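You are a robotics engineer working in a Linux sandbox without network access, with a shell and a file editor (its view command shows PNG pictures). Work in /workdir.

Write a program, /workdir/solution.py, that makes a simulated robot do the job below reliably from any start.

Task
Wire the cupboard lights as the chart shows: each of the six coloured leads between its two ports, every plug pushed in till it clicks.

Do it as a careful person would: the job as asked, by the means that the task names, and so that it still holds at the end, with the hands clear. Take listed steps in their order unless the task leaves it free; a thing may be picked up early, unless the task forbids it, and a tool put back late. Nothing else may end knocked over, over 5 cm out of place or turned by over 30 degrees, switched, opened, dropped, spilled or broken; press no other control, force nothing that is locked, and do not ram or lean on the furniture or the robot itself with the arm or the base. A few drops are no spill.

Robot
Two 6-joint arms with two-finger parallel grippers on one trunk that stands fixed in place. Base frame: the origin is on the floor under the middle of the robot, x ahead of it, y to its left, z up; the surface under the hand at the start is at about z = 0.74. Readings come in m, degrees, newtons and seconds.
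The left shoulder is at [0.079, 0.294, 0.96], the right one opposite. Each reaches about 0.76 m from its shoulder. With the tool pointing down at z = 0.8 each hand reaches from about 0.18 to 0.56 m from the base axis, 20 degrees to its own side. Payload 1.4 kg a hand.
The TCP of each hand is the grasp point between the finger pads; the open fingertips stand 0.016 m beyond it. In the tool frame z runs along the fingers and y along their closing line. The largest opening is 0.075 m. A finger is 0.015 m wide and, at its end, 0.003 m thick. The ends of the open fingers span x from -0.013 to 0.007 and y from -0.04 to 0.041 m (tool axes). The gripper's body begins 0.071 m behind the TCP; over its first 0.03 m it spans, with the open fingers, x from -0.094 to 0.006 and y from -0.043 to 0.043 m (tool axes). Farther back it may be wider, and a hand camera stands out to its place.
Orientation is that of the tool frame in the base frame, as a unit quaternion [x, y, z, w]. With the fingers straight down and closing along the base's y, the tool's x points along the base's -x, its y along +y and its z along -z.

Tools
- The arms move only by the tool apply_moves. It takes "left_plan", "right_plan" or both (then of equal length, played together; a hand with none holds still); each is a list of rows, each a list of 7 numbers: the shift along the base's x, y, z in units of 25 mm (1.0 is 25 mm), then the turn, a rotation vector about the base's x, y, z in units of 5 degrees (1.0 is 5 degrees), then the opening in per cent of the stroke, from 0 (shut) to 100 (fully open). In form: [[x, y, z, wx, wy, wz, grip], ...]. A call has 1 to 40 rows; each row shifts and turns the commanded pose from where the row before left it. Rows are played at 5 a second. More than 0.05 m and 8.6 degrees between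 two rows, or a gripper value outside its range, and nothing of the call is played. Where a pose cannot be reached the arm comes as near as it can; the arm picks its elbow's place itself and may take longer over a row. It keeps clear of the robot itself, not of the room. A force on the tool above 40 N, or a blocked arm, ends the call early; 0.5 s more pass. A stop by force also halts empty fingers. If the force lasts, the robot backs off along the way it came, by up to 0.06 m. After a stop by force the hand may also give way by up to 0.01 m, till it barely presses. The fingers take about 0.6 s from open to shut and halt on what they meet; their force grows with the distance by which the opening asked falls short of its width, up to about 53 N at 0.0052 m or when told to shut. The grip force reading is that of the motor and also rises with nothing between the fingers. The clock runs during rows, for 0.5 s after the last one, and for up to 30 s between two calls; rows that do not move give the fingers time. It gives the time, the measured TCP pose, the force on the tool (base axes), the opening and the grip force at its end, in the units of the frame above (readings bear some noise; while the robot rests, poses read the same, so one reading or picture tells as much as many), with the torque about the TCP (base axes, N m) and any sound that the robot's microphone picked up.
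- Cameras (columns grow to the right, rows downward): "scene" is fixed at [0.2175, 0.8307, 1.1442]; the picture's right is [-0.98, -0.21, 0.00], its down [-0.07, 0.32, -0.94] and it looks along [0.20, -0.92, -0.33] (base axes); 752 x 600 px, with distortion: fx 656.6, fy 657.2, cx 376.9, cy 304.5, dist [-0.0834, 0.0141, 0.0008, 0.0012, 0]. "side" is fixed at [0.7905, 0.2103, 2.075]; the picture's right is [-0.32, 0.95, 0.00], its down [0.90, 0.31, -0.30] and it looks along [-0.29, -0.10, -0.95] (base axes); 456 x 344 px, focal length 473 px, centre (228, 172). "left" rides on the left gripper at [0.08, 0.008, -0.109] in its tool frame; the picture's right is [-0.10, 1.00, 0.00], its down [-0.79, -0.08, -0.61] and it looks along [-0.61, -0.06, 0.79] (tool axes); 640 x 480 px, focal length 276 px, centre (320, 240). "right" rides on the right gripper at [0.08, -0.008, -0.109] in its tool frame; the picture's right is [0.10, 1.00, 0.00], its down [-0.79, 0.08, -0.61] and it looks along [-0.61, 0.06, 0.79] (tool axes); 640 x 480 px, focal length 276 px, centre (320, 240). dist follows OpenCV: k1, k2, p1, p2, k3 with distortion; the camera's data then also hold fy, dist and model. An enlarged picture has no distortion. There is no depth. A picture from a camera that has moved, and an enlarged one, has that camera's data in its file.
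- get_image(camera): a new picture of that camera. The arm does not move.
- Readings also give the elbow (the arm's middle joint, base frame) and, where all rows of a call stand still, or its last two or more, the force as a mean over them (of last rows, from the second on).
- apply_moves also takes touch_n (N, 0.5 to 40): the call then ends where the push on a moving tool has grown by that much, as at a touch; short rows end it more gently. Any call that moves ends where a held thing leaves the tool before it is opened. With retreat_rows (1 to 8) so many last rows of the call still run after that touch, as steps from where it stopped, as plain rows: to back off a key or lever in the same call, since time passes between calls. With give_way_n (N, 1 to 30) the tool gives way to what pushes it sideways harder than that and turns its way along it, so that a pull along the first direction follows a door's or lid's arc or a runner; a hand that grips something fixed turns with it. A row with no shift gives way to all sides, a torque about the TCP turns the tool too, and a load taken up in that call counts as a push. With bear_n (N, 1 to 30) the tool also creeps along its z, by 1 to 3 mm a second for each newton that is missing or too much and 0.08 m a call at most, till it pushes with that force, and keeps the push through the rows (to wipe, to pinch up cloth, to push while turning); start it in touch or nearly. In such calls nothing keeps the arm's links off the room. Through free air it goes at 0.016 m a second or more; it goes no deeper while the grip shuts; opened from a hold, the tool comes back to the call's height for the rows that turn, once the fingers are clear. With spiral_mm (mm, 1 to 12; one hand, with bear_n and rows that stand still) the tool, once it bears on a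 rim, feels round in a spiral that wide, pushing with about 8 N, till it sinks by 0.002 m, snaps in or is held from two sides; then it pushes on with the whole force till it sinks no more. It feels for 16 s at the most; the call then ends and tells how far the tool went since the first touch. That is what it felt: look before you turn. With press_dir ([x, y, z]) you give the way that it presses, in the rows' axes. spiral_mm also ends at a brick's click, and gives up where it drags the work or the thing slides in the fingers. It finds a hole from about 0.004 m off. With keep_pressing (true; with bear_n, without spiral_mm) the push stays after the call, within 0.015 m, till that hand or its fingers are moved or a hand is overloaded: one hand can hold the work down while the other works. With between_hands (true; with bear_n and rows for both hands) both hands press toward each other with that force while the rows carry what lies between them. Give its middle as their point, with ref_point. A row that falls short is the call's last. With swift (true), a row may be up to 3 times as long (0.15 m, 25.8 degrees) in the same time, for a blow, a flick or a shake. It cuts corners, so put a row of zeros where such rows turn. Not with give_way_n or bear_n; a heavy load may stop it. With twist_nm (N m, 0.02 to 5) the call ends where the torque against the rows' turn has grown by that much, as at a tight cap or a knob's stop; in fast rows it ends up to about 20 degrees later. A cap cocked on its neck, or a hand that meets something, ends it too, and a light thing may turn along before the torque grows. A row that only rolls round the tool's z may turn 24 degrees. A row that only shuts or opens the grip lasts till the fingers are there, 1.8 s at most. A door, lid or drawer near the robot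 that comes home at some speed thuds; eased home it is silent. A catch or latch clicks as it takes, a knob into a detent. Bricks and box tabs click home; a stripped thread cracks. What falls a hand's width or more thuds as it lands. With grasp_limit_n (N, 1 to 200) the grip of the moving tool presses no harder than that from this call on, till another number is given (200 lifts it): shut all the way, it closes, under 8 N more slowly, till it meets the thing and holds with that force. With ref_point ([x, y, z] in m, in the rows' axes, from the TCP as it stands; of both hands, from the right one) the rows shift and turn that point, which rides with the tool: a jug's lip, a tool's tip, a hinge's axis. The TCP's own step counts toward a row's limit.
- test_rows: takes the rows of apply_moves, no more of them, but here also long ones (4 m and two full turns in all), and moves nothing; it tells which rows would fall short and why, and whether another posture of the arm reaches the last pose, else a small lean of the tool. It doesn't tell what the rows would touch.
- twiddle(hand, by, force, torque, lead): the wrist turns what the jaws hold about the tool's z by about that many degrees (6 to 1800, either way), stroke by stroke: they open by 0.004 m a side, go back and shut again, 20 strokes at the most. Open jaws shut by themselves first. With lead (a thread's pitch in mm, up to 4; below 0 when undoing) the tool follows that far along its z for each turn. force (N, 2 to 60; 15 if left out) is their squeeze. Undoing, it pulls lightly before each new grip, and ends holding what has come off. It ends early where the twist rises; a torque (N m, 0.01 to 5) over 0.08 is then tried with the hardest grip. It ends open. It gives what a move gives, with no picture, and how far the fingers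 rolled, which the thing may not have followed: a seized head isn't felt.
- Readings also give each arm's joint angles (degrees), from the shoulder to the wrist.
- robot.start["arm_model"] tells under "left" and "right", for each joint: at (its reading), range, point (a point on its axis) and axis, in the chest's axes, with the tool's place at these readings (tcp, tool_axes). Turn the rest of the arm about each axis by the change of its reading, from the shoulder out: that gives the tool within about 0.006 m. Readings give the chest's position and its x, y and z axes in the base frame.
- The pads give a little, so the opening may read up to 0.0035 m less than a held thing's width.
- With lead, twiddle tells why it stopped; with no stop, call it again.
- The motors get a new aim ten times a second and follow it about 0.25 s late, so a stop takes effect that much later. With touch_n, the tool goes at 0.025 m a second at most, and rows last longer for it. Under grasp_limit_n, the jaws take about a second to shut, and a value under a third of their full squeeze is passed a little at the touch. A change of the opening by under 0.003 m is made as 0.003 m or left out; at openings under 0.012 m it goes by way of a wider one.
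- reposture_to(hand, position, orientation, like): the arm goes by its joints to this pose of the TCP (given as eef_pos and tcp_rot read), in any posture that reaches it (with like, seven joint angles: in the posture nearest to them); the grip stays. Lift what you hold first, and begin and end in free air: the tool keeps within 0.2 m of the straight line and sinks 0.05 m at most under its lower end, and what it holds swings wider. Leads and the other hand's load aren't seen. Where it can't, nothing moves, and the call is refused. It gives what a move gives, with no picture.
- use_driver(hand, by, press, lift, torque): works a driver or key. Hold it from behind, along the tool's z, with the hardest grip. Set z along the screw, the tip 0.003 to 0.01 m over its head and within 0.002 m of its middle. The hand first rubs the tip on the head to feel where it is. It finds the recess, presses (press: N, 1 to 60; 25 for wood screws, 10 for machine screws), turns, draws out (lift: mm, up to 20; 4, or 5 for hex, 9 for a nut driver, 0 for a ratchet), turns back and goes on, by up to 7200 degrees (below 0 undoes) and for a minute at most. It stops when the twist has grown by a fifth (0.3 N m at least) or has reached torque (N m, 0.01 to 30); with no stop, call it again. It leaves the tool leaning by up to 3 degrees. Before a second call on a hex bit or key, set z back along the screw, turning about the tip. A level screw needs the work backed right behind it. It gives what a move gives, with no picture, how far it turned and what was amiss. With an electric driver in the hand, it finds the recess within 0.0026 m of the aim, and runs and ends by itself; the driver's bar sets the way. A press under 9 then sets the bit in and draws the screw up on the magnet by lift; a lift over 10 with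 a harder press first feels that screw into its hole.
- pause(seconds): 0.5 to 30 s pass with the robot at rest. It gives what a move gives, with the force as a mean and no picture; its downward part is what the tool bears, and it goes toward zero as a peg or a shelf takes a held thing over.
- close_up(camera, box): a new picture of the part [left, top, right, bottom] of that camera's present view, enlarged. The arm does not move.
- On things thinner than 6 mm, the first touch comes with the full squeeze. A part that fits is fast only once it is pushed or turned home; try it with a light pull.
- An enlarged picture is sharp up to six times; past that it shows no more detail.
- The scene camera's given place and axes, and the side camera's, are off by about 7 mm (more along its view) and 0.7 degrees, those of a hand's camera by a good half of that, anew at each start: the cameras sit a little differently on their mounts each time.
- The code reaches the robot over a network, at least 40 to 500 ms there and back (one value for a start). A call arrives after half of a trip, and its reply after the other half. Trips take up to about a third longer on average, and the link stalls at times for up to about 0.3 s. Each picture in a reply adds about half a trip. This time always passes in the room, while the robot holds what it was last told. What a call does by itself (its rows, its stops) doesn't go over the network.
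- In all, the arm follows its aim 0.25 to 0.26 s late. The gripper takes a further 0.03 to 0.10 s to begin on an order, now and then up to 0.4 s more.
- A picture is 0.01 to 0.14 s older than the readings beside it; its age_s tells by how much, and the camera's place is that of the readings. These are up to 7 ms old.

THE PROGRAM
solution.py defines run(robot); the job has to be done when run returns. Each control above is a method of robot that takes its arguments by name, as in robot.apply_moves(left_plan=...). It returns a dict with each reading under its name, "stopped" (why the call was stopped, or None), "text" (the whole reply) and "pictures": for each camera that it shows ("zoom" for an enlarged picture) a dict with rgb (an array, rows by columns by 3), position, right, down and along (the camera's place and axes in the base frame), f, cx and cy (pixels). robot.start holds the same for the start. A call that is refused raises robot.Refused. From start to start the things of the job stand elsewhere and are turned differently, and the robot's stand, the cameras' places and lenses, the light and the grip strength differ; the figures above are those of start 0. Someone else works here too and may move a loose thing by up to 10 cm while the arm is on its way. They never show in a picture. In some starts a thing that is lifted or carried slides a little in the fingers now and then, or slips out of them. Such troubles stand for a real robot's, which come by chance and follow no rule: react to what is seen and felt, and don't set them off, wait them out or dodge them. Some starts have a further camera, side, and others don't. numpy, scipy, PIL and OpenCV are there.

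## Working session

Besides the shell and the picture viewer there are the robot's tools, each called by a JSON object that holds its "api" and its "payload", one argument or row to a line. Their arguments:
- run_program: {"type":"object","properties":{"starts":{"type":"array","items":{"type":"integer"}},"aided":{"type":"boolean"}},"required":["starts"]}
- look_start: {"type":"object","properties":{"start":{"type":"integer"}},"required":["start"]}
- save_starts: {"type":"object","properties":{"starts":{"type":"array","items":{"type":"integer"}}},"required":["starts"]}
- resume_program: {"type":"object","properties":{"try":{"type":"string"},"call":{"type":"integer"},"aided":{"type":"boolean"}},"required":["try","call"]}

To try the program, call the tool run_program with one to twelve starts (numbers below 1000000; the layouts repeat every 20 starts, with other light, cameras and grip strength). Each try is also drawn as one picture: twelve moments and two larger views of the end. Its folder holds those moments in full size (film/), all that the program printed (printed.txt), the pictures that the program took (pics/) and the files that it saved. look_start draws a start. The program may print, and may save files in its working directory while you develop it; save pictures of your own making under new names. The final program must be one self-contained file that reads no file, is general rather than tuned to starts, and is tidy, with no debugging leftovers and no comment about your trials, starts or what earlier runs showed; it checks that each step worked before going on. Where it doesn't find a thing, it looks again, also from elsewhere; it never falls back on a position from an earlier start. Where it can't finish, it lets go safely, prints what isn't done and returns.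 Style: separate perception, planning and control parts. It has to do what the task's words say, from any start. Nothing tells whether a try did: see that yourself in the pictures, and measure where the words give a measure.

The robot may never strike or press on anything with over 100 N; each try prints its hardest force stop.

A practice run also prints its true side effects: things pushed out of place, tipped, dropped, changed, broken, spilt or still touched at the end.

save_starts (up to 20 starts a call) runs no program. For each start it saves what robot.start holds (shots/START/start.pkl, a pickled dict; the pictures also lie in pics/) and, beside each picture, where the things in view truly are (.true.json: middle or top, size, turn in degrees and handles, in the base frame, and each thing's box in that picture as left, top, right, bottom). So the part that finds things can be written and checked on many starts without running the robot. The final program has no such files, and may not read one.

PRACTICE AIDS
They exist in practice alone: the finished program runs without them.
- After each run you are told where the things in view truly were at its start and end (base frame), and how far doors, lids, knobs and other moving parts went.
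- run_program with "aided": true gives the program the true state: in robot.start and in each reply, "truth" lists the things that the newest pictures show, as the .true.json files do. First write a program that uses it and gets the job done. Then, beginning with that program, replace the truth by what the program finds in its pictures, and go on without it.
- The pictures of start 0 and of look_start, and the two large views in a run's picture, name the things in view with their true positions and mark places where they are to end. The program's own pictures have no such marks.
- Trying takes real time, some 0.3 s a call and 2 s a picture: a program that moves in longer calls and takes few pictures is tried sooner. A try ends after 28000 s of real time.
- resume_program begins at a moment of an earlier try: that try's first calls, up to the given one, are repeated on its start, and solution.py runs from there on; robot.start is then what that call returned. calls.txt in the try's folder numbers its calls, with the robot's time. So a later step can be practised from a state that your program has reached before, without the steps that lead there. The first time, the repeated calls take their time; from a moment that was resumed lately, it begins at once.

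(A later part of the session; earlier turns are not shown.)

```bash
cd /workdir; cat src/40_calib.py src/50_plan.py src/60_control.py
```

```text
# --------------------------------------------------------------------------------------
# Calibration
# --------------------------------------------------------------------------------------
class Calibration:
    """Where one hand and its camera truly are in the board frame, given the joint readings.

    The unknowns are an offset for each joint, the camera's seat on the hand and the board's
    place. They are fitted to all sightings of ports; what is left over at the latest
    sighting is kept as a local correction.
    """
    OFFSETS, SEAT, BOARD = slice(0, 6), slice(6, 12), slice(12, 16)
    LOCAL_DOUBT = np.r_[[0.0008] * 3, np.radians([0.2] * 3)]
    PIXEL_DOUBT = 0.3 / 276

    def __init__(self, chain, given_seat):
        self.chain, self.given_seat = chain, given_seat
        self.prior = np.r_[np.zeros(12), 0.57, 0.31, TABLE_Z, 0.0]
        self.doubt = np.r_[np.radians([1.0, 1.5, 1.5, 2.5, 2.5, 2.5]), [0.005] * 3, np.radians([0.4] * 3),
                           0.1, 0.2, 0.004, 0.3]
        self.state = self.prior.copy()
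        self.sightings = []
        self.local = np.zeros(6)

    @property
    def board(self):
        """The board frame in the base frame."""
        x, y, z, yaw = self.state[self.BOARD]
        return Pose(turn([0, 0, yaw]), np.array([x, y, z]))

    @property
    def seat(self):
        """The camera in the tool frame; its errors turn it about the fingertips."""
        shift, rotation = self.state[6:9], turn(self.state[9:12])
        pivot = FINGER_APEX * [1, 0, 1]
        return Pose(rotation, pivot + shift - rotation @ pivot) @ self.given_seat

    def tool(self, q):
        return self.board.inverse() @ self.chain.forward(q + self.state[self.OFFSETS] + self.local)[0]

    def camera(self, q):
        return self.tool(q) @ self.seat

    def jacobian(self, q):
        """The tool's Jacobian in the board's axes."""
        return np.kron(np.eye(2), self.board.R.T) @ self.chain.forward(q + self.state[self.OFFSETS])[1]

    def joints(self, tool, near):
        """The joint readings at which the tool has this pose."""
        offsets = self.state[self.OFFSETS] + self.local
        return self.chain.inverse(self.board @ tool, near + offsets) - offsets

    def set_seat(self, shift):
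        self.prior[6:9] = self.state[6:9] = shift
        self.doubt[6:9] = 0.0004

    def add(self, view, pixels):
        """Take in a sighting of ports, {port: pixel}, and put the view at its fitted pose."""
        flat = (np.array(list(pixels.values())) - view.centre) / view.f
        self.sightings.append((view.q, PORTS[list(pixels)], flat))
        for _ in range(8):
            normal = np.diag(self.doubt ** -2.0)
            gradient = normal @ (self.prior - self.state)
            for sighting in self.sightings:
                miss, by_state, _, covariance = self._linearise(*sighting)
                weighed = np.linalg.solve(covariance, np.c_[by_state, miss])
                trust = 1 / (1 + max(0.0, miss @ weighed[:, -1] / len(miss) - 3) / 10) if len(self.sightings) > 4 else 1
                normal += trust * by_state.T @ weighed[:, :-1]
                gradient += trust * by_state.T @ weighed[:, -1]
            step = np.linalg.solve(normal, gradient)
            self.state += step
            if np.abs(step).max() < 1e-3:
                break
        miss, _, by_nudge, covariance = self._linearise(*self.sightings[-1])
        nudge = self.LOCAL_DOUBT ** 2 * (by_nudge.T @ np.linalg.solve(covariance, miss))
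        self.local = np.zeros(6)
        tool = self.camera(view.q).nudged(nudge) @ self.seat.inverse()
        self.local = np.linalg.solve(self.jacobian(view.q), self.tool(view.q).twist_to(tool))
        view.pose = self.camera(view.q)

    def _linearise(self, q, points, flat):
        tool = self.board.inverse() @ self.chain.forward(q + self.state[self.OFFSETS])[0]
        view = View(None, 1.0, np.zeros(2), q, tool @ self.seat)
        camera, none, up = view.pose.p, np.zeros((3, 3)), np.array([0.0, 0.0, 1.0])
        by_joints = self.jacobian(q)
        by_joints[:3] -= skew(camera - tool.p) @ by_joints[3:]
        lever = skew(camera - tool(FINGER_APEX * [1, 0, 1]))
        by_seat = np.block([[tool.R, -lever @ tool.R], [none, tool.R]])
        by_board = np.c_[np.r_[-self.board.R.T, none], np.r_[-np.cross(up, camera), -up]]
        by_nudge = view.pixel_jacobian(points)
        miss = (flat - view.project(points)).ravel()
        covariance = (by_nudge * self.LOCAL_DOUBT ** 2) @ by_nudge.T + self.PIXEL_DOUBT ** 2 * np.eye(len(miss))
        return miss, by_nudge @ np.hstack([by_joints, by_seat, by_board]), by_nudge, covariance


# --------------------------------------------------------------------------------------
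# Planning
# --------------------------------------------------------------------------------------
GRASP_PITCH = 35.0      # the fingers' front edges then stand upright, clear of the devices
PAD_TIP = np.array([0.002, 0.0, 0.016])
STANDOFF = 0.014


def pinch_pose(point, yaw, pitch=GRASP_PITCH):
    """The tool's pose with the fingertips on either side of a point."""
    axes = tool_axes(yaw, pitch)
    return Pose(axes, point - axes @ PAD_TIP)


def grasp_pose(plug):
    return pinch_pose(plug([-0.004, 0, 0]) + [0, 0, 0.001 - BODY_WIDTH / 2], plug.yaw)


def overview_pose(x, y):
    """The tool's pose from which its camera sees the table from this point onward."""
    return Pose(tool_axes(0, 0), np.array([x + 0.095, y, 0.16]))


def loop_of(colour):
    """Points of the loop in which a lead will lie once both its plugs are in."""
    left, right = (PORTS[port, 1] for port in CHART[colour])
    depth = 0.215 - 0.28 * (left - right)
    angles = np.linspace(0, np.pi, 120)
    across, along = np.sign(np.cos(angles)) * np.abs(np.cos(angles)) ** 0.7, np.sin(angles) ** 0.7
    return np.c_[-depth * along, (left + right) / 2 + (left - right) / 2 * across]


def next_lead(lying, seated, setbacks):
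    """The lead to go on with: one that is half done, else the first of the order in which
    the finished loops cover the fewest plugs that still lie about."""
    todo = [colour for colour, ports in CHART.items() if not seated.issuperset(ports)]
    if not todo:
        return None
    fewest = min(setbacks[colour] // 3 for colour in todo)
    fresh = [colour for colour in todo if setbacks[colour] // 3 == fewest]
    for colour in fresh:
        if seated.intersection(CHART[colour]):
            return colour
    covering = {(a, b): sum(np.exp(-(np.linalg.norm(loop_of(a) - plug.p[:2], axis=1).min() / 0.022) ** 2)
                            for plug in lying[b])
                for a, b in itertools.permutations(todo, 2)}
    orders = [order for order in itertools.permutations(todo) if order[0] in fresh]
    return min(orders, key=lambda order: sum(covering[pair] for pair in itertools.combinations(order, 2)))[0]


def plug_choices(colour, plugs, seated):
    """(cost, plug, port) for each loose plug. It is best to begin with the plug whose way
    leads off from the other one, which else ends up underneath it."""
    ports = [port for port in CHART[colour] if port not in seated]
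    if len(plugs) < 2:
        return [(0.0, plug, min(ports, key=lambda port: abs(PORTS[port, 1] - plug.p[1]))) for plug in plugs]
    left, right = sorted(plugs, key=lambda plug: -plug.p[1])
    return [(right.p[1] - PORTS[ports[0], 1], left, ports[0]), (PORTS[ports[1], 1] - left.p[1], right, ports[1])]


def spiral(radius, pitch=0.0015):
    """Offsets in the plane of the devices' fronts, winding out from the middle."""
    turns = np.arange(1, 8 * round(radius / pitch) + 1) / 8
    return pitch * turns[:, None] * np.c_[0 * turns, np.cos(2 * np.pi * turns), np.sin(2 * np.pi * turns)]


# --------------------------------------------------------------------------------------
# Control: one arm
# --------------------------------------------------------------------------------------
def camera_pose(picture):
    axes = np.array([picture["right"], picture["down"], picture["along"]], float).T
    return Pose(turn(rotvec_of(axes)), np.array(picture["position"], float))


class Setback(Exception):
    """A step did not work out."""


class Arm:
    """One arm, moved and seen in the board frame.

    Each joint is a spring with friction between its aim and its reading. The aims are kept
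    track of, so that they can lead the joints by their friction and by the load to be borne.
    """
    STIFFNESS = np.array([80.0, 80.0, 80.0, 13.5, 13.5, 13.5])       # N m per radian
    STICTION = np.radians([0.17, 0.75, 0.5, 0.45, 0.3, 0.3])
    SHAKE = np.radians([0.5, 1.3, 1.2, -1.0, 0.7, 0.7])
    FADING = (1.15, -1.1, -1.05, 1.0, 0.95, -0.9, -0.85, 0.8, 0.75, -0.7, -0.65, 0.55, 0.5, -0.4, 0.0)
    MOST_LEAD = (0.105, np.radians(19))     # with the aim farther ahead, the arm counts as blocked

    def __init__(self, robot, side):
        self.robot, self.side = robot, side
        self.sign = 1 if side == "left" else -1
        self.chain = Chain(robot.start, side)
        seat = self.chain.tool.inverse() @ camera_pose(robot.start["pictures"][side])
        self.calibration = Calibration(self.chain, seat)
        self.aim = self.chain.home.copy()
        self.aim_known = True
        self.opening = STROKE
        self.clicked = False
        self._take(robot.start)

    def _take(self, reply):
        axes = Rotation.from_quat(reply[self.side + "_tcp_rot"]).as_matrix()
        angles = np.radians(reply[self.side + "_joint angles"])[Chain.JOINTS]
        self.q = self.chain.inverse(Pose(axes, np.array(reply[self.side + "_eef_pos"])), angles)
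        self.gap = reply[self.side + "_finger_gap"]
        self.clicked |= any(line.startswith("heard") and ("snap" in line or "click" in line)
                            for line in reply["text"].splitlines())

    @property
    def tool(self):
        return self.calibration.tool(self.q)

    def joints_for(self, tool):
        """The joint readings for a pose of the tool, or None if it is out of reach."""
        target = self.calibration.board @ tool
        offset = target.p - self.chain.points[0]
        bearing = np.arctan2(offset[1], offset[0])
        q = self.chain.inverse(target, np.r_[bearing, np.radians([30, 115, 0, 90]), bearing])
        return q - self.calibration.state[Calibration.OFFSETS] if self.chain.reaches(target, q) else None

    def look(self, at=None, zoom=1.0):
        """A picture from the hand's camera, enlarged around a point if one is given."""
        if at is None:
            picture = self.robot.get_image(camera=self.side)["pictures"][self.side]
        else:
            whole = self.view_of(self.robot.start["pictures"][self.side])
            half = whole.centre / zoom
            middle = np.clip(whole.project(at), half, 2 * whole.centre - half)
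            box = [int(round(v)) for v in (*(middle - half), *(middle + half))]
            picture = self.robot.close_up(camera=self.side, box=box)["pictures"]["zoom"]
        self.q = self.chain.inverse(camera_pose(picture) @ self.calibration.given_seat.inverse(), self.q)
        return self.view_of(picture)

    def view_of(self, picture):
        centre = np.array([picture["cx"], picture["cy"]], float)
        return View(np.ascontiguousarray(picture["rgb"]), picture["f"], centre, self.q, self.calibration.camera(self.q))

    def play(self, aims):
        """Send the joints' aims, a row for each, or several where the step is long."""
        steps = [self.aim]
        for q in aims:
            twist = self.chain.forward(steps[-1])[0].twist_to(self.chain.forward(q)[0])
            steps += list(np.linspace(steps[-1], q, steps_for(twist, 0.04) + 1)[1:])
        grip = float(np.clip(100 * self.opening / STROKE, 0, 100))
        for first in range(0, len(steps) - 1, 40):
            poses = [self.chain.forward(q)[0] for q in steps[first:first + 41]]
            twists = [a.twist_to(b) for a, b in zip(poses, poses[1:])]
            rows = [[*map(float, t[:3] / 0.025), *map(float, np.degrees(t[3:]) / 5), grip] for t in twists]
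            reply = self.robot.apply_moves(**{self.side + "_plan": rows})
            self._take(reply)
            if reply["stopped"]:
                self.aim, self.aim_known = self.q.copy(), False
                raise Setback(reply["stopped"])
            self.aim = steps[first + len(rows)]

    def move(self, *goals, step=0.035, settle=False):
        """Go along straight lines through the goals. Settling shakes the joints ever less,
        which ends their sticking."""
        aims, start = [self.aim], self.calibration.tool(self.aim)
        for goal in goals:
            twist = start.twist_to(goal)
            for share in np.linspace(0, 1, steps_for(twist, step) + 1)[1:]:
                aims.append(self.calibration.joints(start.nudged(share * twist), aims[-1]))
            start = goal
        if settle:
            aims += [aims[-1] + share * self.SHAKE for share in self.FADING]
        self.play(aims[1:] + aims[-1:])

    def steer(self, goals, push=0.0, at=np.zeros(3)):
        """Take small, exact steps through the goals, pushing toward the board at a point of the tool."""
        aims, last = [], self.q
        for goal in goals:
            q = self.calibration.joints(goal, last)
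            friction = self.STICTION * np.clip((q - last) / np.radians(0.1), -1, 1)
            aims.append(q + friction + self._lead_for(q, push, goal.R @ at))
            last = q
        self.play([(self.aim + aims[0]) / 2] + aims + aims[-1:])

    def _lead_for(self, q, push, lever):
        """How far the aims must lead for a push. What the soft wrist cannot bear is made up
        by a downward part, which brings the force's line nearer to the wrist."""
        jacobian = self.calibration.jacobian(q)
        for down in np.linspace(0.15, 0.8, 40):
            force = push * np.array([1.0, 0.0, -down])
            lead = jacobian.T @ np.r_[force, np.cross(lever, force)] / self.STIFFNESS
            if np.all(np.linalg.norm((jacobian @ lead).reshape(2, 3), axis=1) < self.MOST_LEAD):
                break
        return lead

    def grip(self, opening):
        self.opening = opening
        self.play([self.aim] * 2)

    def regain_aim(self):
        """After a stop the aim is known only roughly: in free air, set it anew."""
        if self.aim_known:
            return
        pose = self.chain.forward(self.aim)[0]
        try:
            self._take(self.robot.reposture_to(
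                hand=self.side, position=pose.p.tolist(), orientation=Rotation.from_matrix(pose.R).as_quat().tolist(),
                like=np.insert(np.degrees(self.aim), 2, 0.0).tolist()))
        except self.robot.Refused:
            return
        self.aim_known = True
```

```bash
cd /workdir; cat src/65_skills.py src/70_job.py dev_tail.py
```

```text
# --------------------------------------------------------------------------------------
# Control: what a hand does
# --------------------------------------------------------------------------------------
TRAVEL_HEIGHT = 0.10
ROW_MIDDLE = PORTS[[0, -1], 1].mean()


def at_height(pose, height):
    return pose.shifted([0, 0, height - pose.p[2]])


class Hand:
    """The steps of the job, as one hand takes them. Each raises Setback if it fails."""
    # x, y from the row's middle toward the arm's own side, z, yaw toward that side, pitch
    SURVEY = ((-0.14, 0.10, 0.13, 0, 45), (-0.13, -0.02, 0.13, -10, 45), (-0.08, 0.05, 0.10, 15, 40),
              (-0.07, 0.22, 0.09, 0, 30), (-0.09, 0.15, 0.16, -20, 15), (-0.17, 0.20, 0.11, -10, 30))

    def __init__(self, robot, side):
        self.arm = Arm(robot, side)
        self.table = None
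        self.parked = False

    def strain(self, *poses):
        """How awkward these poses of the tool are for the arm; infinite if one is out of reach."""
        readings = [self.arm.joints_for(pose) for pose in poses]
        if any(q is None for q in readings):
            return np.inf
        return max(abs(q[0]) + 2 * max(0.0, np.radians(70) - q[2]) for q in readings)

    def within_reach(self, pose):
        """The pose itself, or else one on the way from it to the middle of the arm's range."""
        easy = self.arm.calibration.board.inverse()([0.36, 0.25 * self.arm.sign, 0.0])
        for share in np.linspace(0, 1, 21):
            nearer = pose.shifted(share * (easy - pose.p) * [1, 1, 0])
            q = self.arm.joints_for(nearer)
            if q is not None and q[2] > np.radians(35):
                return nearer
        raise Setback("a pose is out of reach")

    def travel(self, goal, step=0.035, settle=False):
        """Go up, across above the leads, and down."""
        arm, self.parked = self.arm, False
        start = arm.calibration.tool(arm.aim)
        up = [at_height(start, TRAVEL_HEIGHT)] if start.p[2] < TRAVEL_HEIGHT - 0.005 else []
        over = [at_height(goal, TRAVEL_HEIGHT)] if goal.p[2] < TRAVEL_HEIGHT else []
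        arm.move(*up, *over, goal, step=step, settle=settle)

    def park(self):
        if not self.parked:
            rest = Pose(tool_axes(0, 0), np.array([0.30, 0.42 * self.arm.sign, TABLE_Z + 0.26]))
            self.travel(self.arm.calibration.board.inverse() @ rest)
            self.parked = True

    def calibrate(self):
        """Look at the row of ports from several sides, then at the hand's own fingertips."""
        arm, calibration = self.arm, self.arm.calibration
        backgrounds = [arm.robot.start["pictures"][arm.side]["rgb"]]
        seen = None
        for count, (x, y, z, yaw, pitch) in enumerate(self.SURVEY * 3):
            aside = (0.0, -0.05, 0.05)[count // len(self.SURVEY)]
            place = np.array([x, ROW_MIDDLE + arm.sign * y + aside, z])
            self.travel(self.within_reach(Pose(tool_axes(arm.sign * yaw, pitch), place)))
            calibration.local[:] = 0
            view = arm.look()
            backgrounds.append(view.rgb)
            ports = track_ports(view, range(len(PORTS)), 0.012) if calibration.sightings else {}
            if len(ports) < 4:
                ports = identify_ports(view)
            if ports:
                calibration.add(view, ports)
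                seen = view, ports
            if len(calibration.sightings) >= len(self.SURVEY):
                tool = calibration.tool(view.q)
                view.pose = calibration.camera(view.q)
                apexes = finger_apexes(view, tool, arm.gap, backgrounds)
                if apexes is not None:
                    calibration.set_seat(calibration.state[6:9] + seat_shift(view, tool, arm.gap, apexes))
                    calibration.add(*seen)
                    return
        raise Setback(f"the {arm.side} hand could not be calibrated against the ports")

    def map_of(self, view, seated):
        hidden = hand_mask(view, self.arm.tool, self.arm.gap, 0.003)
        hidden |= plug_mask(view, [seated_plug(port) for port in seated], 0.003 * view.f / 0.3)
        return TableMap(view, hidden, self.table)

    def overview(self, x, y, seated):
        self.arm.opening = STROKE
        self.travel(self.within_reach(overview_pose(x, y)))
        self.arm.regain_aim()
        view = self.arm.look()
        table = table_colour(view, hand_mask(view, self.arm.tool, self.arm.gap, 0.003))
        self.table = self.table if table is None else table
        if self.table is None:
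            raise Setback("the table is not in sight")
        return self.map_of(view, seated)

    def pick(self, colour, plug, seated):
        """Take a plug off the table. Returns its pose in the tool's frame."""
        arm = self.arm
        arm.opening = 0.034
        self.travel(grasp_pose(plug).shifted([0, 0, 0.045]))
        view = arm.look(plug.p, 2.5)
        close = self.map_of(view, seated)
        matches = [pose for rating, pose in close.plugs(colour)
                   if rating > 0.4 and np.linalg.norm(pose.p - plug.p) < 0.015]
        if not matches:
            raise Setback(f"the {colour} plug is not where it was")
        plug, _ = fit_plug(view, close.picture_shares[colour], matches[0], np.array([0.003, 0.003, 1e-4, 0.01, 0.01, 0.15]))
        grasp = grasp_pose(plug)
        arm.opening = 0.026
        arm.move(grasp.shifted([0, 0, 0.04]), grasp.shifted([0, 0, 0.02]), step=0.01)
        arm.steer([grasp.shifted([0, 0, height]) for height in (0.016, 0.012, 0.008, 0.004)])
        arm.steer([grasp])
        if np.linalg.norm(arm.tool.p - grasp.p) > 0.0015:
            arm.steer([grasp])
        arm.grip(0.0)
        held = arm.tool.inverse() @ plug
        if not 0.0105 < arm.gap < 0.0135:
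            raise Setback(f"the fingers did not shut on the {colour} plug")
        return Pose(tool_axes(0, GRASP_PITCH).T, held.p * [1, 0, 1])

    def sight(self, colour, port, held):
        """In front of a port, see where the port is and how the plug sits in the fingers."""
        arm = self.arm
        view = arm.look((arm.tool @ held)(pin_tip(colour)), 3.0)
        ports = track_ports(view, [port], 0.006)
        if ports:
            arm.calibration.add(view, ports)
        doubt = np.array([0.0015, 0.001, 0.0015, 0.02, 0.04, 0.02])
        plug, support = fit_plug(view, colour_shares(view.rgb, self.table)[colour], arm.tool @ held, doubt,
                                 (0.003, 0.002, 0.0015, 0.001, 0.001))
        return arm.tool.inverse() @ plug if support > 0.4 else held

    def plug_in(self, colour, port, held):
        """Carry a plug to its port and push it in till it clicks."""
        arm = self.arm
        front = plug_at(port, colour, [-STANDOFF, 0, -0.002]) @ held.inverse()
        self.travel(front.shifted([-0.03, 0, 0.015]), step=0.02)
        for radius in (0.003, 0.006, 0.0075):
            arm.move(plug_at(port, colour, [-STANDOFF, 0, -0.002]) @ held.inverse(), step=0.01, settle=True)
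            if arm.gap < 0.0105:
                raise Setback(f"the {colour} plug has left the fingers")
            held = self.sight(colour, port, held)
            if self.push_home(colour, port, held, radius):
                return
        raise Setback(f"the {colour} plug does not go into {PORT_NAMES[port]}")

    def push_home(self, colour, port, held, radius):
        """Touch the port with the pin, feel round for the hole, and push ever harder."""
        arm, pin = self.arm, held(pin_tip(colour))

        def steer(tips, push=0.0):
            arm.steer([plug_at(port, colour, tip) @ held.inverse() for tip in tips], push, pin)
            return arm.tool(pin) - PORTS[port]

        arm.clicked = False
        steer([[-0.009, 0, 0], [-0.006, 0, 0]])
        steer([[-0.003, 0, 0]])
        tip = steer([[0, 0, 0], [0.002, 0, 0]])
        tip = steer([[tip[0], 0, 0]], 2.0)
        mouth = steer(spiral(radius) + [tip[0], 0, 0], 3.0)
        tip = mouth
        for push in (8, 13, 17, 21, 25, 28, 31):
            tip = steer([[tip[0], mouth[1], mouth[2]]] * 2, push)
            if arm.clicked or (push >= 17 and tip[0] - mouth[0] < 0.0003 * push):
                break
        steer([[tip[0] - 0.0002 * push, mouth[1], mouth[2]]] * 2)
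        return arm.clicked

    def let_go(self):
        """Open the fingers a little and draw them up and back."""
        arm = self.arm
        arm.grip(0.024)
        tool = arm.tool
        arm.move(tool.shifted([-0.004, 0, 0.03]), at_height(tool.shifted([-0.02, 0, 0]), TRAVEL_HEIGHT), step=0.015)


# --------------------------------------------------------------------------------------
# The job
# --------------------------------------------------------------------------------------
class Job:
    def __init__(self, robot):
        self.hands = [Hand(robot, side) for side in ("left", "right")]
        self.seated = set()
        self.lying = {colour: [] for colour in CHART}
        self.setbacks = dict.fromkeys(CHART, 0)

    def use(self, hand):
        for other in self.hands:
            if other is not hand:
                other.park()
        return hand

    def loose_ends(self, colour):
        return sum(port not in self.seated for port in CHART[colour])

    def look_over(self, x, y, hand=None):
        """Look down on the table, and note the plugs that lie there."""
        hand = hand or self.hands[int(self.hands[0].arm.calibration.board([0, y, 0])[1] < 0)]
        table = self.use(hand).overview(x, y, self.seated)
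        for colour in CHART:
            if self.loose_ends(colour):
                found = [pose for rating, pose in table.plugs(colour) if rating > 0.5 and abs(pose.p[1] - y) < 0.25]
                kept = [pose for pose in self.lying[colour] if abs(pose.p[1] - y) > 0.25]
                self.lying[colour] = (found + kept)[:self.loose_ends(colour)]
            else:
                self.lying[colour] = []
        return table

    def work_on(self, colour):
        known = self.lying[colour] or [seated_plug(port) for port in CHART[colour]]
        y = np.mean([pose.p[1] for pose in known])
        for x, aside in ((-0.27, 0), (-0.2, 0.08), (-0.33, -0.08)):
            table = self.look_over(x, y + aside)
            if len(self.lying[colour]) == self.loose_ends(colour):
                break
        options = []
        for cost, plug, port in plug_choices(colour, self.lying[colour], self.seated):
            for hand in self.hands:
                strain = hand.strain(grasp_pose(plug), grasp_pose(seated_plug(port)))
                options.append((cost + 0.01 * strain, plug, port, hand))
        cost, plug, port, hand = min(options, key=lambda option: option[0], default=(np.inf,) * 4)
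        if cost == np.inf:
            raise Setback(f"no {colour} plug can be taken")
        self.use(hand)
        if hand.table is None:
            hand.overview(-0.27, plug.p[1], self.seated)
        try:
            held = hand.pick(colour, plug, self.seated)
            hand.plug_in(colour, port, held)
            self.seated.add(port)
            self.lying[colour] = [pose for pose in self.lying[colour] if pose is not plug]
        finally:
            hand.let_go()

    def run(self):
        for hand in self.hands[::-1]:
            self.use(hand).calibrate()
            self.look_over(-0.27, ROW_MIDDLE + 0.2 * hand.arm.sign, hand)
        while (colour := next_lead(self.lying, self.seated, self.setbacks)) and self.setbacks[colour] < 3:
            try:
                self.work_on(colour)
            except Setback as setback:
                print(setback)
                self.setbacks[colour] += 1
        for hand in self.hands:
            self.look_over(-0.27, ROW_MIDDLE + 0.2 * hand.arm.sign, hand)
        for hand in self.hands:
            hand.park()
        print("not done:", [PORT_NAMES[port] for port in range(len(PORTS)) if port not in self.seated])


def run(robot):
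    Job(robot).run()


# ---- development logging ----
import pickle,sys,time,functools,traceback
LOG=[];TXT=open('log.txt','w');CTX={}
np.set_printoptions(precision=4,suppress=True,linewidth=200)
def pack(v):
    if isinstance(v,View): return dict(v.__dict__,pose=(v.pose.R,v.pose.p),rgb=cv2.imencode('.png',v.rgb)[1])
    if isinstance(v,Pose): return (v.R,v.p)
    return v
def keep(tag,**kw): LOG.append(dict(tag=tag,n=CTX.get('n',0),**{k:pack(v) for k,v in kw.items()}))
def say(*a): print('[%d]'%CTX.get('n',0),*a,file=TXT,flush=True)
def mm(v): return (np.asarray(v)*1e3).round(1)
def wrap(owner,name):
    def deco(f):
        old=getattr(owner,name) if owner else globals()[name]
        g=lambda *a,**k:f(old,*a,**k)
        setattr(owner,name,g) if owner else globals().__setitem__(name,g)
    return deco
class Counted:
    def __init__(s,r): s.r=r
    def __getattr__(s,k):
        v=getattr(s.r,k)
        if k in('start','Refused'): return v
        def f(**kw):
            CTX['n']=CTX.get('n',0)+1;return v(**kw)
        return f
@wrap(Arm,'_take')
def _(old,self,reply):
    old(self,reply);self.reply=reply
    for l in reply['text'].split('\n'):
        if l.startswith(('heard','stopped')): say('   *',l)
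@wrap(Arm,'play')
def _(old,self,aims):
    q0=self.q.copy()
    try: old(self,aims)
    finally: keep('call',side=self.side,aims=np.array(aims),q0=q0,q=self.q.copy(),F=self.reply[self.side+'_ft_force'],T=self.reply[self.side+'_ft_torque'],gap=self.gap,tool=self.tool)
@wrap(Arm,'look')
def _(old,self,*a,**k):
    v=old(self,*a,**k);CTX['view']=v;return v
@wrap(Arm,'steer')
def _(old,self,goals,push=0.0,at=np.zeros(3)):
    old(self,goals,push,at)
    if 'port' in CTX and np.any(at): say('   push %4.1f'%push,'tip',mm(self.tool(at)-PORTS[CTX['port']]),'goal',mm(goals[-1](at)-PORTS[CTX['port']]),'F',self.reply[self.side+'_ft_force']);keep('push',push=push,tip=self.tool(at)-PORTS[CTX['port']],clicked=self.clicked,port=CTX['port'],rows=len(goals))
    else: say('   steer err',mm(self.tool.p-goals[-1].p))
@wrap(Calibration,'add')
def _(old,self,view,px):
    t=self.tool(view.q);old(self,view,px);say('  ports',list(px),mm(self.tool(view.q).p-t.p))
@wrap(Calibration,'set_seat')
def _(old,self,sh):
    say('ring seat',mm(self.state[6:9]),'finger seat',mm(sh),'board',self.state[12:],'offs',np.degrees(self.state[:6]).round(1));old(self,sh)
@wrap(None,'fit_plug')
def _(old,view,share,prior,*a,**k):
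    p,s=old(view,share,prior,*a,**k);t=prior.twist_to(p);say('  fit',mm(t[:3]),np.degrees(t[3:]).round(1),'support %.2f'%s)
    keep('fit',v=view,prior=prior,plug=p,support=s,colour=CTX.get('colour'),stage=CTX.get('stage'),table=CTX['hand'].table,tool=CTX['hand'].arm.tool,gap=CTX['hand'].arm.gap,port=CTX.get('port'));return p,s
@wrap(Job,'look_over')
def _(old,self,x,y,hand=None):
    m=old(self,x,y,hand);h=hand or [h for h in self.hands if not h.parked][0]
    keep('over',v=m.view,seated=set(self.seated),table=h.table,tool=h.arm.tool,gap=h.arm.gap,lying={c:[pack(p) for p in l] for c,l in self.lying.items()})
    say('over',h.arm.side,'y %.0f'%(y*1e3),' '.join('%s:%s'%(c,';'.join('%.0f,%.0f,%.0f'%(p.p[0]*1e3,p.p[1]*1e3,p.yaw) for p in l)) for c,l in self.lying.items() if l));return m
@wrap(Hand,'pick')
def _(old,self,colour,plug,*a):
    CTX.update(colour=colour,stage='hover',hand=self);CTX.pop('port',0);say('PICK',self.arm.side,colour,mm(plug.p),round(plug.yaw))
    try: h=old(self,colour,plug,*a)
    except Setback: keep('fail',v=CTX['view'],colour=colour,plug=plug,table=self.table,tool=self.arm.tool,gap=self.arm.gap);say('  gap',self.arm.gap);raise
    say('  held',mm(h.p),'gap',self.arm.gap);return h
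@wrap(Hand,'plug_in')
def _(old,self,colour,port,*a):
    CTX.update(port=port,stage='front',tries=0);say('PLUG',colour,port);old(self,colour,port,*a);say('  SEATED',port,'tries',CTX['tries'])
@wrap(Hand,'push_home')
def _(old,self,colour,port,held,*a):
    CTX['tries']+=1;ok=old(self,colour,port,held,*a)
    if HOME_PICS or not ok:
        v=self.arm.look((self.arm.tool@held)(pin_tip(colour)),3.0);keep('home' if ok else 'miss',v=v,colour=colour,port=port,plug=self.arm.tool@held,table=self.table,tool=self.arm.tool,gap=self.arm.gap)
    return ok
@wrap(Job,'work_on')
def _(old,self,colour):
    try: old(self,colour)
    except Setback as e: say('SETBACK',colour,e);raise
HOME_PICS=True
_run=run
def run(robot):
    try: _run(Counted(robot))
    finally: pickle.dump(LOG,open('log.pkl','wb'))
```

```bash
cd /workdir; ls runs/011_start5 runs/011_start5/pics runs/011_start0 | head -80; cat dev.py; cat mont.py; cat summ.py; cat fits.py; cat overs.py
```

```text
runs/011_start0:
calls.txt
film
film.png
log.pkl
log.txt
pics
printed.txt
solution.py

runs/011_start5:
calls.txt
film
film.png
log.pkl
log.txt
pics
printed.txt
solution.py

runs/011_start5/pics:
000_left.json
000_left.png
000_right.json
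000_right.png
000_scene.json
000_scene.png
000_side.json
000_side.png
003_right.json
003_right.png
006_right.json
006_right.png
008_right.json
008_right.png
010_right.json
010_right.png
013_right.json
013_right.png
015_right.json
015_right.png
017_right.json
017_right.png
020_right.json
020_right.png
022_right.json
022_right.png
024_right.json
024_right.png
027_right.json
027_right.png
029_right.json
029_right.png
031_right.json
031_right.png
034_right.json
034_right.png
036_right.json
036_right.png
038_right.json
038_right.png
041_right.json
041_right.png
043_right.json
043_right.png
import pickle,time,sys,glob,json
exec(''.join(open(f).read() for f in sorted(glob.glob('src/[0-9]*.py'))))
from mont import mont
np.set_printoptions(precision=4,suppress=True,linewidth=200)
def campose(p): return Pose(turn(rotvec_of(np.array([p['right'],p['down'],p['along']]).T)),np.array(p['position']))
def draw_plug(im,view,pose,col=(255,255,255),k=1,colour=None):
    for pts in (BODY_POINTS,SLEEVE_POINTS):
        h=cv2.convexHull(np.round((view.project(pose(pts))*k-0.5)*16).astype(np.int32));cv2.polylines(im,[h],True,col,1,cv2.LINE_AA,4)
    if colour:
        t=view.project(pose(pin_tip(colour)-[PIN_RADIUS[colour],0,0]))*k-0.5;r=PIN_RADIUS[colour]*view.f*k/np.linalg.norm(pose(pin_tip(colour))-view.pose.p)
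        cv2.circle(im,(int(t[0]*16),int(t[1]*16)),int(r*16),col,1,cv2.LINE_AA,4)
def mkview(d): return View(d['rgb'],d['f'],d['centre'],d['q'],Pose(*d['pose']))
def mkview(d):
    rgb=d['rgb'] if d['rgb'].ndim==3 else cv2.imdecode(d['rgb'],1)
    return View(rgb,d['f'],d['centre'],d['q'],Pose(*d['pose']))
def load(run): return pickle.load(open(f'runs/{run}/log.pkl','rb'))
def topview(v,y0=0.13,y1=-0.77,x0=0.06,x1=-0.3,step=0.001):
    x,y=np.meshgrid(np.arange(x0,x1,-step),np.arange(y0,y1,-step),indexing='ij');P=np.stack([x,y,0*x+0.005],-1)
    im=sample(v.rgb,v.project(P),outside=0)[...,::-1].copy();f=lambda p:(int((y0-p[1])/step),int((x0-p[0])/step))
    return im,f
def bright(im): return np.clip((im/255.)**0.7*255,0,255).astype(np.uint8)
import sys,cv2,numpy as np
def mont(ims,out,cols=3,w=512):
    o=[]
    for im in ims:
        if isinstance(im,str): im=cv2.imread(im)
        h=int(w*0.75); s=min(w/im.shape[1],h/im.shape[0])
        im=cv2.resize(im,None,fx=s,fy=s,interpolation=cv2.INTER_AREA if s<1 else cv2.INTER_CUBIC)
        c=np.zeros((h,w,3),np.uint8); c[:im.shape[0],:im.shape[1]]=im[:h,:w]; o.append(c)
    while len(o)%cols: o.append(np.zeros_like(o[0]))
    cv2.imwrite(out,np.vstack([np.hstack(o[i:i+cols]) for i in range(0,len(o),cols)]))
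if __name__=='__main__':
    mont(sys.argv[4:],sys.argv[1],int(sys.argv[2]),int(sys.argv[3]))
import sys,re
for run in sys.argv[1:]:
    print('==',run);out=[];cur=''
    for l in open(f'/workdir/runs/{run}/log.txt'):
        l=re.sub(r' +',' ',l.rstrip()).replace('[ ','[')
        if 'ring seat' in l: print(l[:150])
        if 'PICK' in l or 'DRAG' in l or 'SHOVE' in l:
            if cur: print(cur)
            cur=l.replace('PICK ','')
        elif ' fit ' in l: cur+=' |f'+l.split('fit')[1].replace('support ','s')
        elif 'PLUG' in l: cur+=' ->'+l.split()[-1]
        elif ' push ' in l:
            p=float(l.split()[2]);t=l.split('tip ')[1].split(' goal')[0]
            if p==3: cur+=' m'+t
            if p>3: last=p
        elif 'heard' in l: cur+=' *'+l.split('heard: ')[1]
        elif 'SEATED' in l: cur+=' OK%d'%last
        elif 'SETBACK' in l: print(cur,'\n   !!',l[:110]);cur=''
        elif ' gap ' in l and 'held' not in l: cur+=' gap'+l.split('gap')[1]
        elif 'NOTE' in l: cur+=' <'+l.split('NOTE ')[1]+'>'
    print(cur)
from dev import *
run=sys.argv[1];a,b=int(sys.argv[2]),int(sys.argv[3]);stages=sys.argv[4].split(',') if len(sys.argv)>4 else None
ims=[]
for d in load(run):
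    if d['tag'] in('fit','home','miss','fail') and a<=d['n']<=b:
        tag=d.get('stage',d['tag'])
        if stages and tag not in stages: continue
        v=mkview(d['v']);im=bright(v.rgb[...,::-1]).copy();P=Pose(*d['plug'])
        if 'prior' in d: draw_plug(im,v,Pose(*d['prior']),(0,255,255))
        draw_plug(im,v,P,colour=d['colour'])
        for Q in PORTS:
            c=v.project(Q+0.003*np.c_[np.zeros(24),np.cos(np.arange(24)*np.pi/12),np.sin(np.arange(24)*np.pi/12)]);cv2.polylines(im,[np.round((c-.5)*16).astype(np.int32)],True,(0,255,0),1,cv2.LINE_AA,4)
        c=np.clip(v.project(P.p),(200,150),(440,330)).astype(int);im=im[c[1]-150:c[1]+150,c[0]-200:c[0]+200].copy()
        cv2.putText(im,'%d %s %.2f'%(d['n'],tag,d.get('support',0)),(5,20),0,0.6,(0,255,255),2);ims.append(im)
mont(ims[:15],'v/f.png',5 if len(ims)>8 else 4,400 if len(ims)>8 else 480)
from dev import *
run=sys.argv[1];sel=[int(a) for a in sys.argv[2:]]
ims=[]
for d in load(run):
    if d['tag']=='over' and (not sel or sel[0]<=d['n']<=sel[1]):
        v=mkview(d['v']);yc=round(v.pose.p[1],2);im,f=topview(v,yc+0.24,yc-0.24,0.05,-0.31)
        for c,l in d['lying'].items():
            for R,p in l:
                P=Pose(R,p);cv2.arrowedLine(im,f(P([0.02,0,0])),f(P([0.04,0,0])),(255,255,255),1,cv2.LINE_AA,tipLength=.3)
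        cv2.putText(im,'%d y%.0f'%(d['n'],yc*1e3),(5,350),0,.7,(255,255,255),2);ims.append(im)
mont(ims[:20],'v/o.png',5 if len(ims)>12 else 4,400 if len(ims)>12 else 480)
```

```bash
cd /workdir; cat runs/011_start3/log.txt | head -150; cat runs/011_start5/log.txt; cat runs/011_start5/printed.txt | tail
```

```text
[3]   ports [0, 1, 2, 3, 4, 5, 6, 7, 8, 9, 10] [21.8 78.   4.7]
[5]   ports [1, 2, 3, 4, 5, 6, 7, 8, 9] [2.7 0.6 0.3]
[7]   ports [2, 3, 4, 5, 6, 7, 8, 9, 10] [ 2.4  3.7 -1. ]
[9]   ports [5, 6, 7, 8, 9, 10, 11] [-0.9 -2.   1.8]
[11]   ports [5, 7, 8, 9, 10, 11] [ 1.4 -0.5 -3.1]
[13]   ports [5, 8, 9, 11] [-0.4 -0.4  0.9]
[13] ring seat [ 4.9 -0.6 -5.3] finger seat [ 2.8  1.9 -0.9] board [0.5425 0.2347 0.738  0.0054] offs [-0.  -0.3  0.6 -2.2 -1.1 -2.6]
[13]   ports [5, 8, 9, 11] [-3.8 -3.   1.7]
[15] over right y -514 blue:-87,-290,0 green:-156,-517,0;-159,-458,0 yellow:-88,-328,10;-90,-388,10 purple:-110,-678,20;-129,-621,20
[18]   ports [0, 1, 2, 3, 4, 5, 6, 7, 8] [29.8 79.9 -4.6]
[20]   ports [2, 3, 4, 5, 6, 7, 8, 9, 10] [-3.2  1.1 -2.7]
[22]   ports [1, 2, 3, 4, 5, 6, 7, 8] [ 3. -6.  1.]
[24]   ports [0, 1, 3, 4, 5, 6] [-1.  -1.1  1.2]
[26]   ports [0, 1, 2, 3, 4, 5] [0.3 1.3 0.2]
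[28]   ports [0, 1, 2, 3, 5, 6] [0.3 0.4 0.4]
[28] ring seat [ 3.7  3.4 -2.7] finger seat [1.8 0.1 2.7] board [0.5289 0.2499 0.7366 0.0165] offs [-0.   0.7  0.2  2.   3.1 -0.4]
[28]   ports [0, 1, 2, 3, 5, 6] [-3.9  3.6  2.8]
[30] over left y -114 black:-106,-143,-10 red:-91,18,0 blue:-85,-288,0 green:-156,-517,0;-159,-458,0 yellow:-87,-325,10;-90,-388,10 purple:-110,-678,20;-129,-621,20
[33] over right y -488 black:-106,-143,-10 red:-91,18,0 blue:-86,-290,0 green:-159,-458,0;-156,-518,0 yellow:-88,-328,10 purple:-109,-678,20;-128,-621,20
[33] PICK right green [-159.  -458.     6.5] 0
[35]   fit [ 0.7  1.3 -0. ] [0.  0.  2.5] support 0.83
[37]    steer err [-0.5 -1.4 -1.5]
[38]    steer err [-0.5 -0.2  1.9]
[39]    steer err [-0.1 -1.   2.1]
[40]   held [-2.6 -0.  15. ] gap 0.0121
[40] PLUG green 6
[43]   ports [6] [-0.5 -1.4 -2.5]
[43]   fit [ 1.6 -0.2  0.2] [-0.   2.8  0.1] support 0.84
[44]    push  0.0 tip [-10.4  -1.8  -4.4] goal [-6.  0.  0.] F [-2.1, -0.6, 1.7]
[45]    push  0.0 tip [-2.4  0.3 -0.1] goal [-3.  0.  0.] F [-2.0, -2.0, 2.3]
[46]    push  0.0 tip [-1.1 -1.1 -2.2] goal [2. 0. 0.] F [-3.7, -1.5, 0.6]
[47]    push  2.0 tip [ 0.9 -0.8 -0. ] goal [-1.1  0.   0. ] F [2.4, 1.0, -1.8]
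[48]    push  3.0 tip [1.9 0.6 0.5] goal [0.9 3.  0. ] F [-2.2, -2.0, -3.8]
[49]    push  8.0 tip [ 4.8 -2.   0.2] goal [1.9 0.6 0.5] F [-4.8, -0.5, -1.1]
[50]    push 13.0 tip [ 8.  -2.4  0.7] goal [4.8 0.6 0.5] F [-11.5, -0.8, -1.3]
[51]    push 17.0 tip [10.3 -2.8  1.2] goal [8.  0.6 0.5] F [-15.7, -2.1, -0.5]
[52]    * heard: snap
[52]    push 21.0 tip [14.2 -3.1  0.9] goal [10.3  0.6  0.5] F [-18.3, -0.5, 3.0]
[53]    push  0.0 tip [ 9.7 -0.1 -0.5] goal [10.   0.6  0.5] F [1.0, 0.0, 0.4]
[54]   SEATED 6 tries 1
[58] over right y -518 black:-106,-143,-10 red:-91,18,0 blue:-86,-293,0 green:-144,-516,-60 yellow:-91,-391,10;-87,-330,10 purple:-112,-679,20;-131,-622,20
[58] PICK right green [-144.  -516.     6.5] -60
[60]   fit [-0.3  0.6 -0. ] [ 0.1  0.1 -0.7] support 0.69
[62]    steer err [-2.3  0.3 -1.1]
[63]    steer err [1.1 0.9 1.5]
[64]    steer err [1.  1.2 1.5]
[65]   held [-3.9 -0.  15.3] gap 0.0121
[65] PLUG green 9
[68]   fit [ 1.2 -0.5 -0.1] [-0.2  1.9  0.3] support 0.76
[69]    push  0.0 tip [-8.9  0.8 -0.8] goal [-6.  0.  0.] F [-3.1, -0.6, 1.0]
[70]    push  0.0 tip [-3.8 -0.2  0.4] goal [-3.  0.  0.] F [-2.6, -0.3, -0.2]
[71]    push  0.0 tip [ 0.   1.3 -0.9] goal [2. 0. 0.] F [-3.1, -0.6, 1.1]
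[72]    push  2.0 tip [ 0.5  0.6 -0.6] goal [0. 0. 0.] F [0.2, 0.4, -1.9]
[73]    push  3.0 tip [0.6 3.1 0.5] goal [0.5 3.  0. ] F [-2.0, 0.4, -3.0]
[74]    push  8.0 tip [1.4 2.3 1.1] goal [0.6 3.1 0.5] F [-4.6, -1.4, -0.4]
[75]    push 13.0 tip [2.7 0.8 1.7] goal [1.4 3.1 0.5] F [-8.3, -0.1, -1.7]
[76]    push 17.0 tip [3.3 0.7 1.9] goal [2.7 3.1 0.5] F [-15.1, -2.0, 0.6]
[77]    push  0.0 tip [-5.5  1.6 -4.6] goal [-0.1  3.1  0.5] F [0.3, -0.4, -0.9]
[80]   ports [9] [0.4 0.6 0.6]
[80]   fit [ 0.7  0.1 -0.2] [-0.2  0.4  0.4] support 0.76
[81]    push  0.0 tip [-7.6  1.1 -1.3] goal [-6.  0. -0.] F [-4.0, -0.4, 0.4]
[82]    push  0.0 tip [-5.   0.5 -1.8] goal [-3.  0. -0.] F [-2.8, -0.3, 1.8]
[83]    push  0.0 tip [-1.5  0.9 -1.1] goal [ 2.  0. -0.] F [-3.0, -0.4, 1.1]
[84]    push  2.0 tip [ 1.9 -0.9  2.6] goal [-1.5  0.  -0. ] F [4.0, 0.6, -1.8]
[85]    push  3.0 tip [3.9 1.4 1. ] goal [ 1.9  6.  -0. ] F [-1.1, -2.1, -5.0]
[86]    push  8.0 tip [ 5.5 -0.9  1.3] goal [3.9 1.4 1. ] F [-6.3, -1.0, -2.9]
[87]    push 13.0 tip [ 8.8 -1.6  1.8] goal [5.5 1.4 1. ] F [-11.2, -0.2, -2.0]
[88]    * heard: snap
[88]    push 17.0 tip [13.2 -1.9  1.8] goal [8.8 1.4 1. ] F [-13.3, -0.2, -1.7]
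[89]    push  0.0 tip [10.   0.9  0.3] goal [9.8 1.4 1. ] F [0.4, -1.0, -3.4]
[90]   SEATED 9 tries 2
[94] over right y -360 black:-108,-146,-10 red:-91,18,0 blue:-87,-230,0;-87,-290,0 yellow:-89,-328,10;-81,-387,10 purple:-112,-679,20;-131,-622,20
[94] PICK right yellow [ -81.  -387.     6.5] 10
[96]   fit [-0.3 -0.6 -0. ] [-0.1 -0.  -3.2] support 0.87
[98]    steer err [-3.8 -0.2 -2.1]
[99]    steer err [-3.  -0.7  1.9]
[100]    steer err [-3.2 -0.4  2. ]
[101]   held [-5.6 -0.  16.7] gap 0.0121
[101] PLUG yellow 10
[104]   fit [ 1.3 -0.4  0.3] [ 0.2  0.3 -0.2] support 0.75
[105]    push  0.0 tip [-6.8  0.9 -0.8] goal [-6.  0. -0.] F [-2.6, -0.6, 0.3]
[106]    push  0.0 tip [-3.7 -0.4 -1.3] goal [-3.  0. -0.] F [-2.9, 1.0, 0.7]
[107]    push  0.0 tip [-0.1  0.  -0.1] goal [ 2.  0. -0.] F [-3.0, -0.6, 0.9]
[108]    push  2.0 tip [ 1.1 -0.1  0.5] goal [-0.1  0.  -0. ] F [2.7, 0.0, -2.3]
[109]    push  3.0 tip [2.1 0.7 0.6] goal [ 1.1  3.  -0. ] F [-0.8, -1.6, -3.4]
[110]    push  8.0 tip [3.2 0.4 1.2] goal [2.1 0.7 0.6] F [-4.7, -0.1, -3.8]
[111]    push 13.0 tip [5.9 0.5 1.8] goal [3.2 0.7 0.6] F [-7.9, 0.3, -4.5]
[112]    push 17.0 tip [8.3 0.5 1.9] goal [5.9 0.7 0.6] F [-14.5, 1.0, 0.0]
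[113]    push 21.0 tip [9.4 0.9 1.2] goal [8.3 0.7 0.6] F [-19.0, 0.6, 5.4]
[114]    push 25.0 tip [9.7 1.  1.1] goal [9.4 0.7 0.6] F [-19.0, -0.3, 7.8]
[115]    * heard: snap
[115]    push 28.0 tip [13.7  0.9  1.1] goal [9.7 0.7 0.6] F [-21.8, -0.1, 11.1]
[116]    push  0.0 tip [10.  -0.7  0.1] goal [8.1 0.7 0.6] F [3.8, -0.5, -2.1]
[117]   SEATED 10 tries 1
[121] over right y -328 black:-108,-146,-10;-99,-86,-10 red:-91,18,0 blue:-87,-290,0 yellow:-44,-325,50 purple:-112,-679,20;-131,-622,20
[121] PICK right yellow [ -44.  -325.     6.5] 50
[123]   fit [2.2 2.1 0. ] [ 0.1  0.  -0. ] support 0.68
[125]    steer err [ 1.2  6.4 10.3]
[126]    steer err [ 2.   8.7 11.8]
[127]    steer err [ 2.1  8.7 11.3]
[128]   held [ 7.8 -0.  17.3] gap 0.0117
[128] PLUG yellow 7
[131]   ports [7] [-0.2 -0.1 -0.5]
[131]   fit [ 0.6 -0.3 -0.8] [0.1 2.6 0.5] support 0.93
[132]    push  0.0 tip [-11.4  -0.7  -4.4] goal [-6.  0.  0.] F [-3.2, -0.6, 0.9]
[133]    push  0.0 tip [-4.4 -0.2 -0.5] goal [-3.  0.  0.] F [-3.3, -0.9, 0.3]
[134]    push  0.0 tip [-1.5  0.3 -1.7] goal [2. 0. 0.] F [-4.9, -1.1, 1.6]
[135]    push  2.0 tip [3.7 3.  2.2] goal [-1.5  0.   0. ] F [3.0, 1.5, -1.8]
[136]    push  3.0 tip [3.8 2.3 2.8] goal [3.7 3.  0. ] F [-3.0, -1.1, -1.9]
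[137]    push  8.0 tip [ 5.5 -0.1  3.1] goal [3.8 2.3 2.8] F [-6.8, -0.7, -0.5]
[138]    push 13.0 tip [ 6.6 -0.1  4.1] goal [5.5 2.3 2.8] F [-9.6, -0.4, -0.9]
[139]    push 17.0 tip [ 7.4 -0.2  4. ] goal [6.6 2.3 2.8] F [-15.6, -1.1, -0.6]
[140]    push  0.0 tip [2.2 2.1 1.7] goal [4.  2.3 2.8] F [3.0, 1.0, 0.2]
[143]   ports [7] [ 0.  -0.1 -0. ]
[143]   fit [ 0.5  0.1 -0.2] [ 0.2  0.1 -0.3] support 0.92
[144]    push  0.0 tip [-9.3  0.9 -1. ] goal [-6.  0. -0.] F [-6.7, -2.1, 1.4]
[145]    push  0.0 tip [-4.8  1.1  0.9] goal [-3.  0. -0.] F [-1.3, 0.7, 0.3]
[146]    push  0.0 tip [-2.5 -0.1 -0.2] goal [ 2.  0. -0.] F [-3.8, -1.3, -0.3]
[147]    push  2.0 tip [4.6 2.1 4.2] goal [-2.5  0.  -0. ] F [2.6, 1.2, -1.9]
[148]    push  3.0 tip [4.8 1.  0.9] goal [ 4.6  6.  -0. ] F [-3.2, -3.6, -3.8]
[149]    push  8.0 tip [ 6.9 -1.7  1. ] goal [4.8 1.  0.9] F [-9.7, -1.1, -3.5]
[150]    push 13.0 tip [10.7 -2.1  1.8] goal [6.9 1.  0.9] F [-7.9, 0.8, -1.9]
[151]    push 17.0 tip [13.  -2.5  1.4] goal [10.7  1.   0.9] F [-14.5, -0.6, -1.3]
[152]    push 21.0 tip [15.4 -2.8  1.1] goal [13.   1.   0.9] F [-15.6, 0.1, 3.9]
[153]    push 25.0 tip [16.6 -2.7  0.3] goal [15.4  1.   0.9] F [-20.0, -1.4, 8.5]
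[154]    push 28.0 tip [16.8 -3.   0. ] goal [16.6  1.   0.9] F [-22.3, -0.1, 12.6]
[155]    push 31.0 tip [16.8 -3.4 -0.1] goal [16.8  1.   0.9] F [-29.0, 0.1, 15.0]
[156]    push  0.0 tip [11.8  0.8 -0.2] goal [10.6  1.   0.9] F [0.9, 0.8, 1.6]
[159]   ports [7] [-0.  -0.6 -0.1]
[159]   fit [0.4 0.1 0.1] [-0.   3.5 -0.2] support 0.89
[160]    push  0.0 tip [-12.8  -1.5  -2.7] goal [-6.  0. -0.] F [-3.5, -0.9, 1.2]
[161]    push  0.0 tip [-4.8 -0.6  0.7] goal [-3.  0. -0.] F [-3.4, 0.0, 2.0]
[162]    push  0.0 tip [-1.2  0.8 -0.3] goal [ 2.  0. -0.] F [-3.1, 0.3, 0.2]
[163]    push  2.0 tip [4.2 2.2 6.6] goal [-1.2  0.  -0. ] F [3.5, 1.3, -1.9]
[165]    push  3.0 tip [5.7 0.7 1.3] goal [ 4.2  7.5 -0. ] F [-2.3, -3.3, -3.1]
[166]    push  8.0 tip [ 8.6 -2.3  1.6] goal [5.7 0.7 1.3] F [-3.7, 0.3, -2.5]
[167]    push 13.0 tip [11.7 -2.5  2. ] goal [8.6 0.7 1.3] F [-8.9, -1.0, -2.7]
[168]    push 17.0 tip [13.3 -2.7  2. ] goal [11.7  0.7  1.3] F [-15.8, -1.3, 0.0]
[169]    push 21.0 tip [14.1 -3.2  1.7] goal [13.3  0.7  1.3] F [-17.9, -0.9, 3.6]
[170]    push 25.0 tip [14.5 -3.6  1.2] goal [14.1  0.7  1.3] F [-21.7, -0.3, 6.1]
[171]    push 28.0 tip [15.4 -3.8  0.7] goal [14.5  0.7  1.3] F [-21.4, 1.1, 10.7]
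[172]    * heard: snap
[172]    push 31.0 tip [17.7 -3.7 -0.1] goal [15.4  0.7  1.3] F [-24.8, 0.8, 14.0]
[173]    push  0.0 tip [13.  0. -0.] goal [11.5  0.7  1.3] F [2.4, 0.9, -1.0]
[174]   SEATED 7 tries 3
[179] over left y -116 black:-158,-134,0;-107,-145,-10 red:-90,16,0 blue:-86,-290,0 purple:-112,-679,20;-131,-622,20
[179] PICK left black [-158.  -134.     6.5] 0
[181]   gap 0.0337
[183] SETBACK black the black plug is not where it was
[186] over right y -290 black:-107,-147,-10;-98,-88,-10 red:-92,-45,0;-90,16,0 blue:-86,-231,0;-86,-291,0 purple:-112,-679,20;-131,-622,20
         ~~~~^^^^^^^^^^^^^^^^
  File "solution.py", line 1129, in run
    Job(robot).run()
    ~~~~~~~~~~~~~~^^
  File "solution.py", line 1113, in run
    self.use(hand).calibrate()
    ~~~~~~~~~~~~~~~~~~~~~~~~^^
  File "solution.py", line 954, in calibrate
    raise Setback(f"the {arm.side} hand could not be calibrated against the ports")
<run_path>.Setback: the right hand could not be calibrated against the ports
```

```bash
cd /workdir; python mont.py v/m.png 4 480 runs/011_start5/pics/000_{left,right,scene,side}.png runs/011_start5/pics/00{3,6,8}_right.png runs/011_start5/pics/010_right.png runs/011_start6/pics/000_{left,right,scene}.png runs/011_start6/pics/003_right.png
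```

```text
[ WARN:0@0.091] global loadsave.cpp:275 findDecoder imread_('runs/011_start6/pics/003_right.png'): can't open/read file: check file path/integrity
Traceback (most recent call last):
  File "/workdir/mont.py", line 12, in <module>
    mont(sys.argv[4:],sys.argv[1],int(sys.argv[2]),int(sys.argv[3]))
    ~~~~^^^^^^^^^^^^^^^^^^^^^^^^^^^^^^^^^^^^^^^^^^^^^^^^^^^^^^^^^^^^
  File "/workdir/mont.py", line 6, in mont
    h=int(w*0.75); s=min(w/im.shape[1],h/im.shape[0])
                           ^^^^^^^^
AttributeError: 'NoneType' object has no attribute 'shape'
```

View /workdir/v/m.png

```text
The path /workdir/v/m.png does not exist. Please provide a valid path.
```

```bash
cd /workdir; mkdir -p v; ls runs/011_start6/pics | head -12; python mont.py v/m.png 4 480 runs/011_start5/pics/000_{left,right,scene,side}.png runs/011_start5/pics/00{3,6,8}_right.png runs/011_start5/pics/010_right.png runs/011_start6/pics/000_{left,right,scene}.png $(ls runs/011_start6/pics/*_right.png | sed -n 2p)
```

```text
000_left.json
000_left.png
000_right.json
000_right.png
000_scene.json
000_scene.png
000_side.json
000_side.png
004_right.json
004_right.png
006_right.json
006_right.png
```

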